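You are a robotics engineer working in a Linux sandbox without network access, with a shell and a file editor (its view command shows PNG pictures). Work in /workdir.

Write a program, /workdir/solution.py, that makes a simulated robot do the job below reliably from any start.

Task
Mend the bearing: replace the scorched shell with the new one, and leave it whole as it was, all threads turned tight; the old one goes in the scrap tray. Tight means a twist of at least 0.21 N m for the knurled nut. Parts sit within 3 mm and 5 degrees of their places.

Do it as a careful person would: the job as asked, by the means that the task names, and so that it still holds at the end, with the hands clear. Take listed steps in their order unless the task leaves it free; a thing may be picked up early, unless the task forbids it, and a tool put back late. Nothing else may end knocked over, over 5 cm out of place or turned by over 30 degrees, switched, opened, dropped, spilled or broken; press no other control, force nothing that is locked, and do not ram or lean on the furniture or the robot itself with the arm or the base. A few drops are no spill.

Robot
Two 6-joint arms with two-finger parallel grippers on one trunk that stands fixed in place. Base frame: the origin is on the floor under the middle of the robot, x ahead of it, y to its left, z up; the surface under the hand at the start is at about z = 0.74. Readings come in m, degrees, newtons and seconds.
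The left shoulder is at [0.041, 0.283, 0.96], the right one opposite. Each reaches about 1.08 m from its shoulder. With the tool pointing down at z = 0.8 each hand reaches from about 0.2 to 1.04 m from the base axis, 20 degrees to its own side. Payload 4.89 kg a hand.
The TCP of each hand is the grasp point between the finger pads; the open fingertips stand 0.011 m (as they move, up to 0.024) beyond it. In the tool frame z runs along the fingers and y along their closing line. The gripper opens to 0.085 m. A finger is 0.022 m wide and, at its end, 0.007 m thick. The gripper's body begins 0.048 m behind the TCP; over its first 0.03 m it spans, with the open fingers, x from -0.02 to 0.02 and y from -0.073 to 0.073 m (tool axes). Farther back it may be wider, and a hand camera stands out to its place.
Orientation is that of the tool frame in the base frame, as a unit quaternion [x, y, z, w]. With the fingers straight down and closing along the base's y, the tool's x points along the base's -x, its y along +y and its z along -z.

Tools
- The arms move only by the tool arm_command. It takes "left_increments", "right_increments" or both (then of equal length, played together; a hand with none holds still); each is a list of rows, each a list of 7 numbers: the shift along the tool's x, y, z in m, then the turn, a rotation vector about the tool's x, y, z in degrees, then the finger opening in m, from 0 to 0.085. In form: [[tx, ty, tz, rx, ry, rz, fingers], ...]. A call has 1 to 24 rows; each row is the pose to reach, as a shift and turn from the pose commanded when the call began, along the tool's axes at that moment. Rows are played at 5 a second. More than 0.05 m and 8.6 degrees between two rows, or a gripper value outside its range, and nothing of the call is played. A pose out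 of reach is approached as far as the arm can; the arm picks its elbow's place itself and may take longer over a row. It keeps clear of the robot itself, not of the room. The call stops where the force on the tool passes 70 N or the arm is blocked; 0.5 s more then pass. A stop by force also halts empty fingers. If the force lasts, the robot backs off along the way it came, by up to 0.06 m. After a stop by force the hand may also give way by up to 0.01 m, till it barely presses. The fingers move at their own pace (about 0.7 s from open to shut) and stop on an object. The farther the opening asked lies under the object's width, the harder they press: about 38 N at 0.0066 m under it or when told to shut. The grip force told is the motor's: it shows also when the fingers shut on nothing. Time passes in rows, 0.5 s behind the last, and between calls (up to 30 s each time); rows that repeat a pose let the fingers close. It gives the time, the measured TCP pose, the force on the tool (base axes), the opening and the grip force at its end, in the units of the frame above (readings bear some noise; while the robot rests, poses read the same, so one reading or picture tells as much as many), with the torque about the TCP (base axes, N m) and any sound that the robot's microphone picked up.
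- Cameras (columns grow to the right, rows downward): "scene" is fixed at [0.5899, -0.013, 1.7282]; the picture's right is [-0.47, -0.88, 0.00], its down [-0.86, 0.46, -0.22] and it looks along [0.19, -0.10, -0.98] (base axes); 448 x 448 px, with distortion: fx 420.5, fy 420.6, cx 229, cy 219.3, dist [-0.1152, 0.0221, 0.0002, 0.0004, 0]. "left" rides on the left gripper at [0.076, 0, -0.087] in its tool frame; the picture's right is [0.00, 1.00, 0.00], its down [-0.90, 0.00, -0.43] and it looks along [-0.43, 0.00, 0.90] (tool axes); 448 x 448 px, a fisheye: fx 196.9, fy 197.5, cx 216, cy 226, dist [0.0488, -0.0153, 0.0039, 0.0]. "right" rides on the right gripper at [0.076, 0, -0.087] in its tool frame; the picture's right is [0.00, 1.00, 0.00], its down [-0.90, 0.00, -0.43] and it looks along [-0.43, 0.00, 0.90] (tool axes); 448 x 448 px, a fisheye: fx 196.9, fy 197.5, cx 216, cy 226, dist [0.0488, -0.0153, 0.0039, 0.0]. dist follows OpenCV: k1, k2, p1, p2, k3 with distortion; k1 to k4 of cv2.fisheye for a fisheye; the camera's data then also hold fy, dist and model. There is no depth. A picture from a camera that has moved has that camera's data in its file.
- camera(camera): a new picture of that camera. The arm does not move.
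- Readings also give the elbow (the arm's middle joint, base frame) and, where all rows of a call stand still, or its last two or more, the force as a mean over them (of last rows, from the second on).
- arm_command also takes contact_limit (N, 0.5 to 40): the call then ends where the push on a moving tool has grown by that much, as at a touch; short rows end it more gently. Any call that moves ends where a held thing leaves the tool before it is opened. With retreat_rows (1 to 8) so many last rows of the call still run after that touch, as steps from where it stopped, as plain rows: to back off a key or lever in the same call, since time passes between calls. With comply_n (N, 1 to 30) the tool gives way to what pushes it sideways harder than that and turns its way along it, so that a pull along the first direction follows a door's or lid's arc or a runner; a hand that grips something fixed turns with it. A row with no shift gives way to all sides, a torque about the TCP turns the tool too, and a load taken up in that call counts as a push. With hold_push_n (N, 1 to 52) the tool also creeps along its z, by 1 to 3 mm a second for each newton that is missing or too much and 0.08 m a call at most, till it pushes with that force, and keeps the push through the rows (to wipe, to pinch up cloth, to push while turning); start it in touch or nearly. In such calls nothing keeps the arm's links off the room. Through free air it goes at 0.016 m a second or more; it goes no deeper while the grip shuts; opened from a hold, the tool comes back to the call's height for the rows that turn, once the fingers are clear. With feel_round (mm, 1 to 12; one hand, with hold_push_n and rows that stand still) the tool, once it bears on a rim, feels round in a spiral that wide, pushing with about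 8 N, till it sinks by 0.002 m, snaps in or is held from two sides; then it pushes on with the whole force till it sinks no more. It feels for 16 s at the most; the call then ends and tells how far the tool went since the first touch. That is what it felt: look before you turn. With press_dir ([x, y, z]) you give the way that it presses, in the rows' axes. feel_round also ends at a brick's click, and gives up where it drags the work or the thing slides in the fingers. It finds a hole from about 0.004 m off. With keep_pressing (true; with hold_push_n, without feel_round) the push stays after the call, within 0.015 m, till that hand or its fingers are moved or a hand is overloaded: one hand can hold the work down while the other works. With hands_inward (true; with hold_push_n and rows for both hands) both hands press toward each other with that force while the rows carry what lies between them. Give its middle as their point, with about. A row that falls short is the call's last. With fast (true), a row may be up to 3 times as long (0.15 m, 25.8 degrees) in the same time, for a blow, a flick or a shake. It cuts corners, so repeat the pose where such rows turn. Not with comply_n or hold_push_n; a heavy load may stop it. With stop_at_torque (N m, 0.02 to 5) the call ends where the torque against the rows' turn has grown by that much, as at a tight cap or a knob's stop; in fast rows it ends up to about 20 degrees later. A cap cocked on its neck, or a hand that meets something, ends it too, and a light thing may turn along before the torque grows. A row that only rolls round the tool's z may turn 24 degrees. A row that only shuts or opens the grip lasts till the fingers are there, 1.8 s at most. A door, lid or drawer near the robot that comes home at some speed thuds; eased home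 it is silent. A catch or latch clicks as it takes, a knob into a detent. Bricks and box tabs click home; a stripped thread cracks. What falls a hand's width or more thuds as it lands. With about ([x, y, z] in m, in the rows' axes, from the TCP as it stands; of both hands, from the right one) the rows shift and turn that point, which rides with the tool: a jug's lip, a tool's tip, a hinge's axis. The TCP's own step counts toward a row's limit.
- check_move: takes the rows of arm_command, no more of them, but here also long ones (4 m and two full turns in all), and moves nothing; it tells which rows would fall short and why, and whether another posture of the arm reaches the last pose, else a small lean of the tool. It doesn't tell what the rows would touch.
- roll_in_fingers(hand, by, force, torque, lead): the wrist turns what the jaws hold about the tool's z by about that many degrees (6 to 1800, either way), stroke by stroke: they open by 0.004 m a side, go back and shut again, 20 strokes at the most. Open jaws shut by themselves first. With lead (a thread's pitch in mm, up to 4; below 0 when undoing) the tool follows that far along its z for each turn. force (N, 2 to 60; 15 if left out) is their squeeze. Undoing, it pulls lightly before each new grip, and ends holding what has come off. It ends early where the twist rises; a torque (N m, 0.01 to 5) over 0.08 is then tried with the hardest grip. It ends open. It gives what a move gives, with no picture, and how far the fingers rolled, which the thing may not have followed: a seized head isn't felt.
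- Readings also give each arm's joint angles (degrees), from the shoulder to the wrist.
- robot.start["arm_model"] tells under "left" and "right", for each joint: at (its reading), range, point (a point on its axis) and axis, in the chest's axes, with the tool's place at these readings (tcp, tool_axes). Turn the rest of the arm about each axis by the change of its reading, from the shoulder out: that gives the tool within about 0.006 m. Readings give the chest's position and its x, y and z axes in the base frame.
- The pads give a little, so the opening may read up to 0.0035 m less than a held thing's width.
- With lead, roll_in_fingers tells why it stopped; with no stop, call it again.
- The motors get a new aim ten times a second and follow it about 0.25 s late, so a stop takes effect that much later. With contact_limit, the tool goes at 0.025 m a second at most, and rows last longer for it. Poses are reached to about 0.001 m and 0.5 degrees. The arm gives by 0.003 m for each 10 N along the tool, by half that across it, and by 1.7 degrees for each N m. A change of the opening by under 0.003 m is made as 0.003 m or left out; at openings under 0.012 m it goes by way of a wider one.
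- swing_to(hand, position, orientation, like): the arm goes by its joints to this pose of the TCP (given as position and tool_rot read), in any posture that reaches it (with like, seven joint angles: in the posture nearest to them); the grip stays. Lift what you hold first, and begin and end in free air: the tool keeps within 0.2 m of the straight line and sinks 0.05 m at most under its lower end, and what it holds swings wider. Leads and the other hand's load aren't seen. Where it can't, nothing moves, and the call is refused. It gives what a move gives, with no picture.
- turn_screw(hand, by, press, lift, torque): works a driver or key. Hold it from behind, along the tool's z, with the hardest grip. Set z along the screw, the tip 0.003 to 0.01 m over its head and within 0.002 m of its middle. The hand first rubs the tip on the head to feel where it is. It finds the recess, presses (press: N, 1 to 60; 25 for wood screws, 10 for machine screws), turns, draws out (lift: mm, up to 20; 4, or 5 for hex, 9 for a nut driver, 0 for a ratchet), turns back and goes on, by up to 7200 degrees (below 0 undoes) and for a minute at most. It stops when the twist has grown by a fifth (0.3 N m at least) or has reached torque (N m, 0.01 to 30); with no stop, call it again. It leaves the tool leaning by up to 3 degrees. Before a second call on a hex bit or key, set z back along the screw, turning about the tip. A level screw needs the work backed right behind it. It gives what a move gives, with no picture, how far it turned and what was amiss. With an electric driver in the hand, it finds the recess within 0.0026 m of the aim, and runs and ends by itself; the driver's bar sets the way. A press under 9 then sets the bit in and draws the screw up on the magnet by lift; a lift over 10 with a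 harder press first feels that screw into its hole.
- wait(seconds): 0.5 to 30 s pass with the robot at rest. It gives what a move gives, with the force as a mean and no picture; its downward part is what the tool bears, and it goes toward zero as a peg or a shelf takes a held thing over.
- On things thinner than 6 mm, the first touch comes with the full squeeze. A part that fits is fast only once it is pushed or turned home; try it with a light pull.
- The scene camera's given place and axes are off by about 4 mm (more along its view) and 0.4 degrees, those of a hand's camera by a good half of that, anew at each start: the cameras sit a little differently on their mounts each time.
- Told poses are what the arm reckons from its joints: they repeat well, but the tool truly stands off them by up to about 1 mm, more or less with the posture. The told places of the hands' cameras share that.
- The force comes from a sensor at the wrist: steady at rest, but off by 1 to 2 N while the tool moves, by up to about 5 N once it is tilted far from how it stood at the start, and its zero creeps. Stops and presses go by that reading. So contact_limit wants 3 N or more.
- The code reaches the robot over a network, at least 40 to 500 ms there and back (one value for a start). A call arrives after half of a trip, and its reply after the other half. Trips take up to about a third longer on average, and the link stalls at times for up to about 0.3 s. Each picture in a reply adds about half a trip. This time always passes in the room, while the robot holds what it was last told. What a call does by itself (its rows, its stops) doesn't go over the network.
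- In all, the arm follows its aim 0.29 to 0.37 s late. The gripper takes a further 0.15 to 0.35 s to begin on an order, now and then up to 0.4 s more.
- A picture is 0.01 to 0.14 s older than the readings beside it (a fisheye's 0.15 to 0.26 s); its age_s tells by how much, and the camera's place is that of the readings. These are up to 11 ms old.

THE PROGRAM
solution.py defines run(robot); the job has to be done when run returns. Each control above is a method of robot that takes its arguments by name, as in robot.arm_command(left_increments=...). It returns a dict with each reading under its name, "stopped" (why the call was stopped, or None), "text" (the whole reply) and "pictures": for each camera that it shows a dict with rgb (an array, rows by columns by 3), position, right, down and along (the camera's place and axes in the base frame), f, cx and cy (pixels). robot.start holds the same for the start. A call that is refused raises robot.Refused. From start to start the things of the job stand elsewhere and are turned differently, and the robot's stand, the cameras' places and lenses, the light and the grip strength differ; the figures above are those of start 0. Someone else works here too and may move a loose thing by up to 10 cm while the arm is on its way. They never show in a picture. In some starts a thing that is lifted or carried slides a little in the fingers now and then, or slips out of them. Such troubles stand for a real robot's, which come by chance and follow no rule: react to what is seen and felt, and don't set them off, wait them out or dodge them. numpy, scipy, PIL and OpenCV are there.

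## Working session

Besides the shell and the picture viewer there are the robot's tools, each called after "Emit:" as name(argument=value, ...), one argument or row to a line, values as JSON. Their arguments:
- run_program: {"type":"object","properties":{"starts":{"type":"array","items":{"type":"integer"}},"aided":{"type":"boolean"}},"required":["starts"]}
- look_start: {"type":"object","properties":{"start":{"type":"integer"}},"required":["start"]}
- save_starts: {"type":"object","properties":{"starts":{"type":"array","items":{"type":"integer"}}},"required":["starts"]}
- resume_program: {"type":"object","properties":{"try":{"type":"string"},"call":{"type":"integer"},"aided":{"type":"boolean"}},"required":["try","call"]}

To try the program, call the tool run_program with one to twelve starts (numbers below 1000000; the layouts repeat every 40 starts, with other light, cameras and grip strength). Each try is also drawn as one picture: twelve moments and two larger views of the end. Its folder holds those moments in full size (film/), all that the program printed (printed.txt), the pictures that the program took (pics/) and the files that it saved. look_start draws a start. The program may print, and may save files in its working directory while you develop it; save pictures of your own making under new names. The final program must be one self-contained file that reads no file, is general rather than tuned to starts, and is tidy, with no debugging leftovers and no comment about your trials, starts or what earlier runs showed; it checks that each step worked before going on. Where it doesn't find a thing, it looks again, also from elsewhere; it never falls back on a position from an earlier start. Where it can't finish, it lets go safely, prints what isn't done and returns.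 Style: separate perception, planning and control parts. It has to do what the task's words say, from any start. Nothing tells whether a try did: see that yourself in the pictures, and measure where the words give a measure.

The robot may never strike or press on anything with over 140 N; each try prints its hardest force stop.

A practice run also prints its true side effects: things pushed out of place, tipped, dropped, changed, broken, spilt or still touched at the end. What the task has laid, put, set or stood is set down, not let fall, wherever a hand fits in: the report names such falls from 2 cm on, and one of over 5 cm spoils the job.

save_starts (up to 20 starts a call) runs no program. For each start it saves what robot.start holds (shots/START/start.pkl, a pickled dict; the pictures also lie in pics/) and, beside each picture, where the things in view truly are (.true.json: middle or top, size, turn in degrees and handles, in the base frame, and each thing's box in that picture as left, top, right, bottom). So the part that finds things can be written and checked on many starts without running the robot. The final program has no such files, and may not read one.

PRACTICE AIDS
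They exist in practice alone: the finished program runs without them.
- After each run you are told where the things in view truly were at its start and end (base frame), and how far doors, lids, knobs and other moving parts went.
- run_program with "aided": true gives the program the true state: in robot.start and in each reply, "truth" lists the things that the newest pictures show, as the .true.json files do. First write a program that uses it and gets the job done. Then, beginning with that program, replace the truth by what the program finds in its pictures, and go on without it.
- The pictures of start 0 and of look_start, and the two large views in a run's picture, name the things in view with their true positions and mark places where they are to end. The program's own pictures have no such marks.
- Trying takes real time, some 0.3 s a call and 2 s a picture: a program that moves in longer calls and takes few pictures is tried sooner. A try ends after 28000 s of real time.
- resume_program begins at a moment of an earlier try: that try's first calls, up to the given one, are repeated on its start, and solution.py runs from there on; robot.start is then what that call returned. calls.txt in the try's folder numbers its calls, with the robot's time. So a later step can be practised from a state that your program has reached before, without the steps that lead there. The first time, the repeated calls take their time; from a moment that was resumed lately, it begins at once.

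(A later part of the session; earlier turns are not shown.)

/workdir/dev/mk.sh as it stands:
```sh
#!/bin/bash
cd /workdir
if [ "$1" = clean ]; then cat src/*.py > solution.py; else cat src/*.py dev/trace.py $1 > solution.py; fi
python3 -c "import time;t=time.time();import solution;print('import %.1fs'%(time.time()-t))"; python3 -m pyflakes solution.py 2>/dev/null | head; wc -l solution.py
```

```bash
cd /workdir; cat src/60_job.py
```

```text
# ======================================================================================================
# The job: looking for things with the robot's cameras, and the steps of the repair
# ======================================================================================================

class Seeker:
    """Moves the cameras to where they see a thing, and keeps what is known of the workplace up to date."""

    CLOSE, HIGH = 0.13, 0.24

    def __init__(self, robot, work, planner, hands):
        self.work, self.planner, self.hands = work, planner, hands
        self.scene_camera = Camera(robot, 'scene', Estimate(np.eye(4)))

    def overview(self):
        self.hands.park()
        return self.scene_camera.view()

    def look_at(self, point, height, unlike=()):
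        """A picture down on a point from the arm that is best placed for it; None if no arm gets there."""
        choices = [(*self.planner.viewpoint(arm, point, height, unlike), arm) for arm in self.hands.arms]
        cost, tool, arm = min(choices, key=lambda choice: choice[0] + (choice[2] is not self.hands.arms[0]))
        if cost == np.inf:
            return None
        self.hands.travel(arm, tool, None if arm.load else FULL_OPENING)
        return arm.view()

    def map_table(self, view, without=None):
        self.work.map.add(view, self.work.bodies(without), self.work.table)

    def survey(self):
        """Notes roughly where the things stand, as far as the scene camera shows them."""
        work, view = self.work, self.overview()
        for part in (work.bearing, work.tray, work.board, work.new_shell):
            sightings = rough_sightings(view, part.kind, work.bodies(part), work.table)
            part.place = sightings[0].place if sightings else None
        self.map_table(view)

    def wide_views(self, part):
        """Yields views to search in: over the part's last place, from the scene camera, then all along the table."""
        nearby = [] if part.place is None else [part.middle]
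        sweep = [(x, y) for y in (0.0, -0.2, -0.4, 0.2, 0.4) for x in (0.75, 0.5)]
        for point in (*nearby, None, *sweep):
            view = self.overview() if point is None else self.look_at(point, self.HIGH)
            if view is not None:
                self.map_table(view, part)
                yield view

    def leads(self, part):
        """Yields the points where a part may be, the likeliest first."""
        if part.place is not None:
            yield part.middle
        for view in self.wide_views(part):
            for sighting in rough_sightings(view, part.kind, self.work.bodies(part), self.work.table)[:3]:
                yield carry(sighting.place, part.kind.shape.middle)

    def sightings(self, part, views, point, earlier):
        """The likeliest poses for a part about a point, loose or on its seat, by the newest view alone and by
        that together with the one before it, from which the earlier sightings come."""
        work, kind, known = self.work, part.kind, self.work.bodies(part)
        sightings = [sighting for sighting in find_poses(kind, views[-1], known, work.table, point, 0.15)
                     if work.map.at(work.map.inland, sighting.place[:3, 3]) > 8 * MM]
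        if part.seat is not None and gap(point, work.seat(part)[:3, 3]) < 0.06:
            sightings += [judge(kind, lifted(work.seat(part), height), views[-1:], known, work.table, SEAT_FREEDOM)
                          for height in ((0.0, THREAD_START - CAP_TOP) if kind is NUT else (0.0,))]
        if part.set_down:
            sightings.append(judge(kind, part.place, views[-1:], known, work.table, LEVEL_FREEDOM))
        sightings = varied(kind, best_first(sightings), 8)
        if len(views) > 1:
            joint = [judge(kind, place, views[-2:], known, work.table, freedom)
                     for place, _, freedom in sightings + earlier]
            sightings = joint + [sighting._replace(score=0.8 * sighting.score) for sighting in sightings]
        if part.set_down:
            sightings = [sighting._replace(score=1.1 * sighting.score) if kind.alike(sighting.place, part.place)
                         else sighting for sighting in sightings]
        sightings = [sighting for sighting in sightings if sighting.score > 0.4 * kind.clear_score]
        return varied(kind, best_first(sightings), 8)

    def look_closely(self, part, point):
        """Looks for a part about a point, and again from other sides while its pose is in doubt."""
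        kind, views, sightings = part.kind, [], []
        while len(views) < 4:
            view = self.look_at(point, self.CLOSE, [view.eye for view in views])
            if view is None:
                break
            views.append(view)
            sightings = self.sightings(part, views, point, sightings)
            found = [Body(kind.shape, sighting.place) for sighting in sightings[:1]]
            self.work.map.add(view, self.work.bodies(part) + found, self.work.table)
            if not sightings:
                break
            place, score, freedom = sightings[0]
            aimed_at, point = point, carry(place, kind.shape.middle)
            firm = len(views) > 1 or (freedom is not FULL_FREEDOM and lean(place) < 10)
            if firm and score > kind.clear_score * (1 - 0.07 * (len(views) - 1)) and gap(aimed_at, point) < 0.05:
                break
        if not sightings or sightings[0].score < 0.7 * kind.clear_score:
            return False
        part.place = sightings[0].place if part.place is None else kind.twin_like(sightings[0].place, part.place)
        return True

    def find(self, part):
        """Finds a part closely enough to work on it, searching ever wider."""
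        tried = []
        for point in self.leads(part):
            if sum(gap(point, earlier) < 0.03 for earlier in tried) < 2:
                tried.append(point)
                if self.look_closely(part, point):
                    return
        raise Unfinished(f'the {part.name} was not found')

    def measure_bearing(self, arm):
        """Fits the bearing and the mount of this arm's camera together, from four sides and a touch on a nut."""
        work, hands = self.work, self.hands
        over = lifted(work.bearing.place, 0.095) @ DOWN
        tools = over @ np.array([turn('z', angle) for angle in range(0, 360, 15)])
        rolls = arm.chain.postures(tools)[1]
        views = []
        for roll in np.sign(arm.roll + 1e-6) * np.array([135, 45, -45, -135]):
            hands.travel(arm, tools[np.abs(rolls - roll).argmin()], FULL_OPENING)
            views.append(arm.view())
        body = Body(BEARING.shape, Estimate(work.bearing.place, 5, (0.2, 0.2, 5)))
        arm.camera.mount.restart()
        fit_edges(views, [body], WIDE_REACHES)
        nut_top = pose(carry(body.place @ work.nuts[0].seat, (0, 0, NUT_HEIGHT + tip_reach(0))), arm.aim[:3, :3])
        arm.move(lifted(nut_top, 20 * MM), 0.0)
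        if not arm.feel_to(lifted(nut_top, -8 * MM), 4.0, 1.5 * MM):
            raise Mishap('the fingers did not feel the bearing where it seemed to be')
        arm.settle()
        felt = lifted(body.place, arm.tool[2, 3] - nut_top[2, 3])
        body = Body(BEARING.shape, Estimate(felt, (3, 3, 0), (0.2, 0.2, 3)))
        hands.withdraw(arm)
        if fit_edges(views, [body], WIDE_REACHES[2:]) < 0.9 * BEARING.clear_score or lean(body.place) > 0.7:
            raise Mishap('the pictures of the bearing do not agree')
        arm.camera.mount = Estimate(arm.camera.mount.value)
        work.set_bearing(body.place)
        for view in views:
            self.map_table(view)

    def measure_load(self, arm):
        """Fits how the load sits in the fingers, together with the housing below; gives the housing's pose."""
        part, grasp = arm.load
        view = arm.view(of_load=True)
        scenery = self.work.bodies(self.work.bearing)
        housing = Body(HOUSING.shape, Estimate(self.work.bearing.place, 0.5, (0, 0, 0.3)))
        place, score, _ = fit_held(part.kind, arm.tool, arm.load_place, view, [housing, *scenery])
        if score < 0.6 * part.kind.clear_score:
            raise Mishap(f'the {part.name} does not show in the fingers as it should')
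        arm.load = Load(part, grasp._replace(tool=inverse(place) @ arm.tool))
        fit_edges([view], [housing], (3, 2, 1.5), [Body(part.kind.shape, place), *scenery])
        return housing.place


class Job:
    """The steps of the repair. Each can be begun again after a mishap."""

    TRIES = 10
    NUDGES = [(0, 0), (0, 0)] + circle(0.9, sides=4) + [(0, 0)] + circle(1.6, start=30, end=390, sides=6)

    def __init__(self, robot):
        self.work = Workplace()
        self.planner = Planner(self.work)
        self.hands = Hands(robot, self.planner)
        self.seeker = Seeker(robot, self.work, self.planner, self.hands)

    @property
    def main(self):
        return self.hands.arms[0]

    def steps(self):
        work = self.work
        return [('find and measure the bearing', self.get_bearings, ()),
                *((f'unscrew the {nut.name}', self.set_aside, (nut,)) for nut in work.nuts),
                ('take the cap off', self.set_aside, (work.cap,)),
                ('put the scorched shell in the scrap tray', self.scrap, (work.old_shell,)),
                ('seat the new shell', self.mount, (work.new_shell,)),
                ('put the cap on', self.mount, (work.cap,)),
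                *((f'screw the {nut.name} on tight', self.screw_on, (nut,)) for nut in work.nuts),
                (f'check that the {work.nuts[0].name} is still tight', self.retighten, (work.nuts[0],)),
                ('check that the scorched shell is still in the tray', self.scrap, (work.old_shell,))]

    def persist(self, step, *arguments):
        """Does a step, and begins it again after each mishap."""
        for _ in range(self.TRIES):
            try:
                self.empty_hands()
                return step(*arguments)
            except Mishap as mishap:
                print(f'Trying again: {mishap}.')
        raise Unfinished('it failed too often')

    def empty_hands(self):
        for arm in self.hands.arms:
            if arm.load:
                self.seeker.map_table(arm.view())
                self.lay_aside(arm, arm.load.part.kind.rests)
            elif arm.squeezes():
                self.hands.release(arm, arm.width + 8 * MM)

    def lay_aside(self, arm, rests):
        part, grasp = arm.load
        for rest in rests:
            place = self.planner.put(arm, part, grasp, self.planner.spots(part, rest, {arm, self.main}))[1]
            if place is not None:
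                return self.hands.lay(arm, place)
        raise Unfinished(f'there is no room to lay the {part.name} down')

    def get_bearings(self):
        """Finds the things, and chooses the main arm: the one that best reaches the bearing and the tray."""
        work, planner = self.work, self.planner
        self.seeker.survey()
        if work.bearing.place is None:
            self.seeker.find(work.bearing)
        self.hands.arms.sort(key=planner.fitness_cost)
        self.seeker.find(work.bearing)
        self.hands.arms.sort(key=lambda arm: planner.fitness_cost(arm) == np.inf)
        self.seeker.measure_bearing(self.main)
        for part in (work.tray, work.new_shell):
            if part.place is None:
                self.seeker.find(part)

    def reach_round_nut(self, nut):
        """Brings the main hand's fingers round a nut that is on its stud; gives their grasp."""
        nut.place = lifted(self.work.seat(nut), self.work.height_on_seat(nut))
        for _, grasp in self.planner.takes(self.main, nut, nut.place, NUT.seating):
            self.hands.reach_round(self.main, nut, grasp)
            return grasp
        raise Unfinished(f'the {nut.name} is out of reach')

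    def take_off(self, part):
        """Takes a part straight off the bearing if it sits there squarely; tells whether it did."""
        height = self.work.height_on_seat(part)
        if height is None:
            return False
        if part.kind is NUT:
            grasp = self.reach_round_nut(part)
            Threads(self.main).undo(height)
            self.hands.shut_on(self.main, part, grasp)
            self.hands.lift(self.main, part, grasp)
            return True
        for _, grasp in self.planner.takes(self.main, part, part.place, part.kind.seating):
            self.hands.take(self.main, part, grasp)
            return True
        return False

    def locate(self, part):
        """Finds a part, unless it sits untouched where the bearing's measure puts it."""
        if part.touched:
            self.seeker.find(part)

    def set_aside(self, part):
        self.locate(part)
        if self.take_off(part):
            self.lay_aside(self.main, part.kind.rests[:1])
        elif part.kind.shape.lowest(part.place) > self.work.table + 3 * MM:
            self.lay_anew(part)

    def lay_anew(self, part):
        """Moves a loose part to a free spot in the main arm's reach, and as near to upright as can be done.
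        A part that no hand gets round is pushed clear for the next try."""
        arms = self.hands.arms
        for choices in zip(*(self.planner.steps_to_upright(part, arm, self.main) for arm in arms)):
            for arm, goals in zip(arms, choices):
                transfer = self.planner.transfer(arm, part, part.kind.grasps, goals)
                if transfer:
                    self.hands.take(arm, part, transfer.grasp)
                    return self.hands.lay(arm, transfer.place)
        for arm in arms:
            way = self.planner.best_shove(arm, part)
            if way:
                self.hands.shove(arm, part, *way)
                break
        raise Mishap(f'there was no way to take the {part.name} where it lay')

    def scrap(self, part):
        """Sets a part down in the scrap tray, and makes sure that it shows there."""
        work = self.work
        for _ in range(self.TRIES):
            self.locate(part)
            if not self.take_off(part):
                self.seeker.find(work.tray)
                in_tray = work.lies_in_tray(part)
                if in_tray and part.set_down:
                    return
                if not self.take_for_tray(part):
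                    if in_tray:
                        return
                    self.lay_anew(part)
                    continue
            arm = next(arm for arm in self.hands.arms if arm.load)
            self.seeker.find(work.tray)
            place = self.planner.put(arm, part, arm.load.grasp, self.planner.in_tray(part))[1]
            if place is None:
                self.lay_aside(arm, part.kind.rests)
            else:
                self.hands.lay(arm, place)
        raise Mishap(f'the {part.name} does not show in the tray')

    def take_for_tray(self, part):
        """Takes a loose part in a grasp in which it can be set down in the tray; tells whether there was one."""
        for arm in self.hands.arms:
            transfer = self.planner.transfer(arm, part, part.kind.grasps, self.planner.in_tray(part))
            if transfer:
                self.hands.take(arm, part, transfer.grasp)
                return True
        return False

    def fetch(self, part, seats):
        """Takes a part with the main hand in a grasp that suits one of its seats; gives that seat."""
        goals = [Goal(self.work.bearing.place @ np.array(seats), 0.0)]
        for _ in range(self.TRIES):
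            self.seeker.find(part)
            if self.take_off(part):
                return min(seats, key=lambda seat: angle_between(self.work.bearing.place @ seat, self.main.load_place))
            transfer = self.planner.transfer(self.main, part, part.kind.seating, goals)
            if transfer:
                self.hands.take(self.main, part, transfer.grasp)
                return inverse(self.work.bearing.place) @ transfer.place
            self.lay_anew(part)
        raise Mishap(f'the {part.name} could not be laid ready')

    def insert(self, seat, entry, force, is_home):
        """Lowers the load onto a seat, from the height at which it could first touch. Where it meets something
        on the way, its place in the fingers is measured anew, and then it is tried a little to each side."""
        arm, part = self.main, self.main.load.part
        above = lifted(self.work.bearing.place @ seat, entry + 10 * MM)
        self.hands.travel(arm, lifted(above, 4 * MM) @ arm.load.grasp.tool)
        for nudge in self.NUDGES:
            if nudge == (0, 0):
                arm.move(at_height(arm.aim, (above @ arm.load.grasp.tool)[2, 3]))
                place = self.seeker.measure_load(arm) @ seat
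            tool = shift(*np.multiply(nudge, MM)) @ place @ arm.load.grasp.tool
            if lean(tool @ DOWN) > 25 or self.planner.efforts(arm, lifted(tool, entry)[None])[0] == np.inf:
                raise Mishap(f'the {part.name} has turned in the fingers')
            arm.move(at_height(tool, max(arm.aim[2, 3], tool[2, 3])))
            arm.feel_to(lifted(tool, -4 * MM), force, 2 * MM)
            if is_home(arm.tool[2, 3] - tool[2, 3]):
                return
            arm.move(lifted(arm.aim, 5 * MM))
        arm.move(lifted(tool, entry + 14 * MM))
        raise Mishap(f'the {part.name} did not go onto its seat')

    def mount(self, part):
        """Puts the shell on the shaft, or the cap over the studs the way round that it was."""
        arm, work = self.main, self.work
        seats = [part.seat] if part.kind is CAP else part.kind.twins(part.seat)
        entry, force = (STUD_TOP, 9.0) if part.kind is CAP else (18 * MM, 6.0)
        self.insert(self.fetch(part, seats), entry, force, lambda height: height < 2.5 * MM)
        part.place = work.seat(part)
        self.hands.release(arm, arm.load.grasp.opening)
        self.seeker.find(part)
        height = work.height_on_seat(part)
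        if height is None or height > 5 * MM:
            raise Mishap(f'the {part.name} does not show on its seat')
        part.place = work.seat(part)

    def screw_on(self, nut):
        arm, threads = self.main, Threads(self.main)
        thread_start = lifted(nut.seat, THREAD_START - CAP_TOP)
        seat = self.fetch(nut, nut.kind.twins(thread_start))
        arm.grip(Threads.LIGHT)
        self.insert(seat, STUD_TOP - THREAD_START, 5.0, lambda height: height < 2.2 * MM and threads.holds())
        nut.place, arm.load = self.work.bearing.place @ seat, None
        arm.grip(Threads.OPEN)
        arm.move(min((nut.place @ grasp.tool for grasp in NUT.seating), key=lambda tool: angle_between(tool, arm.aim)))
        turns = threads.run_down()
        self.hands.withdraw(arm)
        if turns < 5.2:
            raise Mishap('the nut jammed on its way')
        nut.place = self.work.seat(nut)

    def retighten(self, nut):
        self.reach_round_nut(nut)
        twist = Threads(self.main).tighten()
        self.hands.withdraw(self.main)
        if twist < Threads.LEAST_TWIST:
            raise Mishap(f'the {nut.name} is not tight')

    def wind_up(self):
        """Lays down what is still held, and takes the hands clear."""
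        for count in range(self.TRIES):
            try:
                for arm in self.hands.arms:
                    if arm.load and count >= 2:
                        self.hands.let_go(arm)
                self.empty_hands()
                return self.hands.park()
            except (Mishap, Unfinished) as trouble:
                print(f'While clearing away: {trouble}.')


def run(robot):
    job = Job(robot)
    to_do = job.steps()
    try:
        while to_do:
            name, step, arguments = to_do[0]
            job.persist(step, *arguments)
            print(f'Done: {name}.')
            to_do.pop(0)
    except Unfinished as reason:
        print(f'Giving up: {reason}. Not done: {"; ".join(step[0] for step in to_do)}.')
    job.wind_up()
```

```bash
cd /workdir; echo '{"run":"023_start25","view":23,"step":6,"last":7}' > dev/resume.json; dev/mk.sh dev/resume.py; sed -n 210,225p runs/023_start25/calls.txt
```

```text
import 6.6s
2153 solution.py
210 497.4 s wait
211 498.5 s arm_command
212 500.5 s arm_command
213 501.7 s wait
214 501.9 s camera
215 507.7 s arm_command
216 508.8 s arm_command
217 510.0 s wait
218 510.2 s camera
219 521.8 s arm_command
220 524.5 s arm_command
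221 528.1 s arm_command
222 531.8 s arm_command
223 532.9 s arm_command
224 534.5 s arm_command
225 536.3 s arm_command
```

Emit:
resume_program(
  try="023_start25",
  call=218,
  aided=true,
)

```text
start 25: the program ran to its end; ended at 667 s after 61 calls; force stops 0; side effects: none; picture: runs/024_start25/film.png
truly, at the start (base frame, m): new shell middle [0.669, -0.149, 0.761], turned 180.0 degrees; bearing cap middle [0.81, 0.04, 0.808], turned -90.0 degrees; knurled nut middle [0.81, 0.082, 0.824], turned -90.0 degrees; knurled nut middle [0.81, -0.002, 0.824], turned -90.0 degrees; scorched shell middle [0.81, 0.04, 0.8], turned -90.0 degrees; scrap tray top [0.78, 0.225, 0.744], turned -90.0 degrees; parts board middle [0.74, -0.124, 0.747], turned -71.0 degrees; scrap tray middle [0.78, 0.225, 0.756], turned -90.0 degrees
truly, at the end (base frame, m): new shell middle [0.81, 0.04, 0.8], turned -90.0 degrees; bearing cap middle [0.81, 0.04, 0.808], turned -90.0 degrees; knurled nut middle [0.851, 0.097, 0.754], turned 131.0 degrees; knurled nut middle [0.714, -0.017, 0.748], turned 74.0 degrees; scorched shell middle [0.78, 0.229, 0.758], turned -91.0 degrees; scrap tray top [0.78, 0.227, 0.744], turned -91.0 degrees; scrap tray middle [0.78, 0.227, 0.756], turned -91.0 degrees
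```

```bash
cd /workdir; cat runs/024_start25/printed.txt; head -60 runs/024_start25/trace.txt
```

```text
    #1 513.8 l n1 [794.6 175.1 916.5] h-0.1 l0.3 j6 8 F[1.0, 0.2, -1.2] Mz0.00 w85.3 g0   
    #2 516.2 l n3 [795.6 62.8 916.2] h0.0 l0.4 j6 16 F[0.9, 0.3, -0.6] Mz0.03 w85.3 g0   
  view 0 (#4) left
  sighting cap 0.77F mid [754.9, 175.1, 779.3] h-85 l178 ['[0.756, 0.174, 0.78] y95 t179'] next ['0.36'] (5.7s)
    #5 526.0 l n3 [795.2 175.0 916.9] h0.0 l0.4 j6 8 F[0.9, 0.3, -0.6] Mz0.00 w85.3 g0   
    #6 527.1 l n1 [795.5 174.8 901.9] h0.0 l0.2 j6 8 F[0.9, 0.2, -0.2] Mz0.01 w85.3 g0   
  view 1 (#8) left
  joint fit 0.82
  joint fit 0.39
  joint fit 0.35
  joint fit 0.30
  joint fit 0.32
  joint fit 0.31
  joint fit 0.34
  joint fit 0.53
  joint fit 0.82
  joint fit 0.35
  joint fit 0.35
  joint fit 0.37
  joint fit 0.34
  joint fit 0.35
  joint fit 0.30
  joint fit 0.33
  sighting cap 0.77F mid [754.8, 174.8, 779.7] h-85 l178 ['[0.756, 0.174, 0.78] y95 t179'] next ['0.50'] (7.8s)
  transfer left cap None (0.0s)
  transfer left cap None (0.0s)
  transfer right cap None (0.0s)
  transfer left cap None (0.0s)
  transfer right cap None (0.0s)
  transfer left cap None (0.0s)
  transfer right cap None (0.0s)
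  transfer left cap None (0.0s)
  transfer right cap None (0.0s)
  transfer left cap cost 2.1 w35 take [754.7 174.3 797.5] h-85.0 l1.8 put [679.8 86.2 784.3] h-90.0 l165.0 (1.4s)
    #9 546.0 l n11 [754.4 172.4 842.4] h-84.9 l1.8 j6 -75 F[0.9, 0.6, -0.8] Mz0.02 w48.4 g0   
    #10 548.7 l n9 [754.6 174.2 797.1] h-84.9 l1.8 j6 -75 F[0.8, 0.3, -0.9] Mz0.02 w48.4 g0 {'contact': 5.0}  
    #11 550.8 l n1 [754.7 174.1 797.5] h-84.9 l1.8 j6 -75 F[1.1, 0.3, -0.6] Mz0.03 w35.1 g43   
    #12 552.5 l n4 [754.8 174.2 829.5] h-84.9 l1.8 j6 -75 F[1.0, 0.8, -6.0] Mz0.01 w35.1 g42   
    #13 553.6 l n1 [754.9 174.4 835.6] h-84.9 l1.8 j6 -75 F[0.9, 0.8, -6.1] Mz0.00 w35.1 g42   
    #14 555.8 l n6 [678.9 86.1 836.2] h-89.8 l14.9 j6 -74 F[1.1, 0.4, -5.1] Mz0.02 w35.1 g42   
    #15 556.8 l n1 [678.9 86.1 824.5] h-89.8 l14.9 j6 -74 F[0.8, 0.4, -5.0] Mz0.04 w35.1 g42   
    #16 561.1 l n20 [679.1 86.6 780.2] h-89.8 l14.9 j6 -74 F[0.8, 0.7, -2.7] Mz0.06 w35.1 g43 {'contact': 5.0} stopped in row 17 (left hand): CONTACT; the commanded  
    #17 562.5 l n1 [679.1 86.6 780.4] h-89.8 l14.8 j6 -74 F[2.8, 0.8, -0.2] Mz0.05 w48.1 g0   
    #18 564.2 l n4 [689.9 86.7 824.3] h-89.8 l14.9 j6 -75 F[1.0, 0.3, -0.5] Mz0.01 w47.6 g0   
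    #19 565.4 l n1 [690.0 86.5 844.5] h-89.8 l14.9 j6 -75 F[1.0, 0.2, -0.2] Mz0.01 w47.6 g0   
    #20 566.8 l n2 [673.6 46.3 869.8] h-90.3 l0.2 j6 -70 F[1.4, 0.8, -1.0] Mz0.02 w85.3 g0   
  view 2 (#22) left
  sighting cap 0.66L mid [695.2, 86.3, 756.8] h-89 l90 ['[0.696, 0.085, 0.758] y91 t90'] next ['0.45'] (4.7s)
    #23 577.0 l n14 [674.6 84.9 869.5] h18.8 l0.2 j6 36 F[1.1, 0.0, -0.9] Mz0.01 w85.3 g0   
    #24 580.5 l n13 [675.6 121.4 869.5] h119.8 l0.3 j6 134 F[1.1, 0.5, -0.8] Mz0.01 w85.3 g0   
  view 3 (#26) left
  joint fit 0.67
  joint fit 0.45
  joint fit 0.25
  joint fit 0.24
  joint fit 0.20
  joint fit 0.21
  joint fit 0.21
  joint fit 0.17
  joint fit 0.67
```

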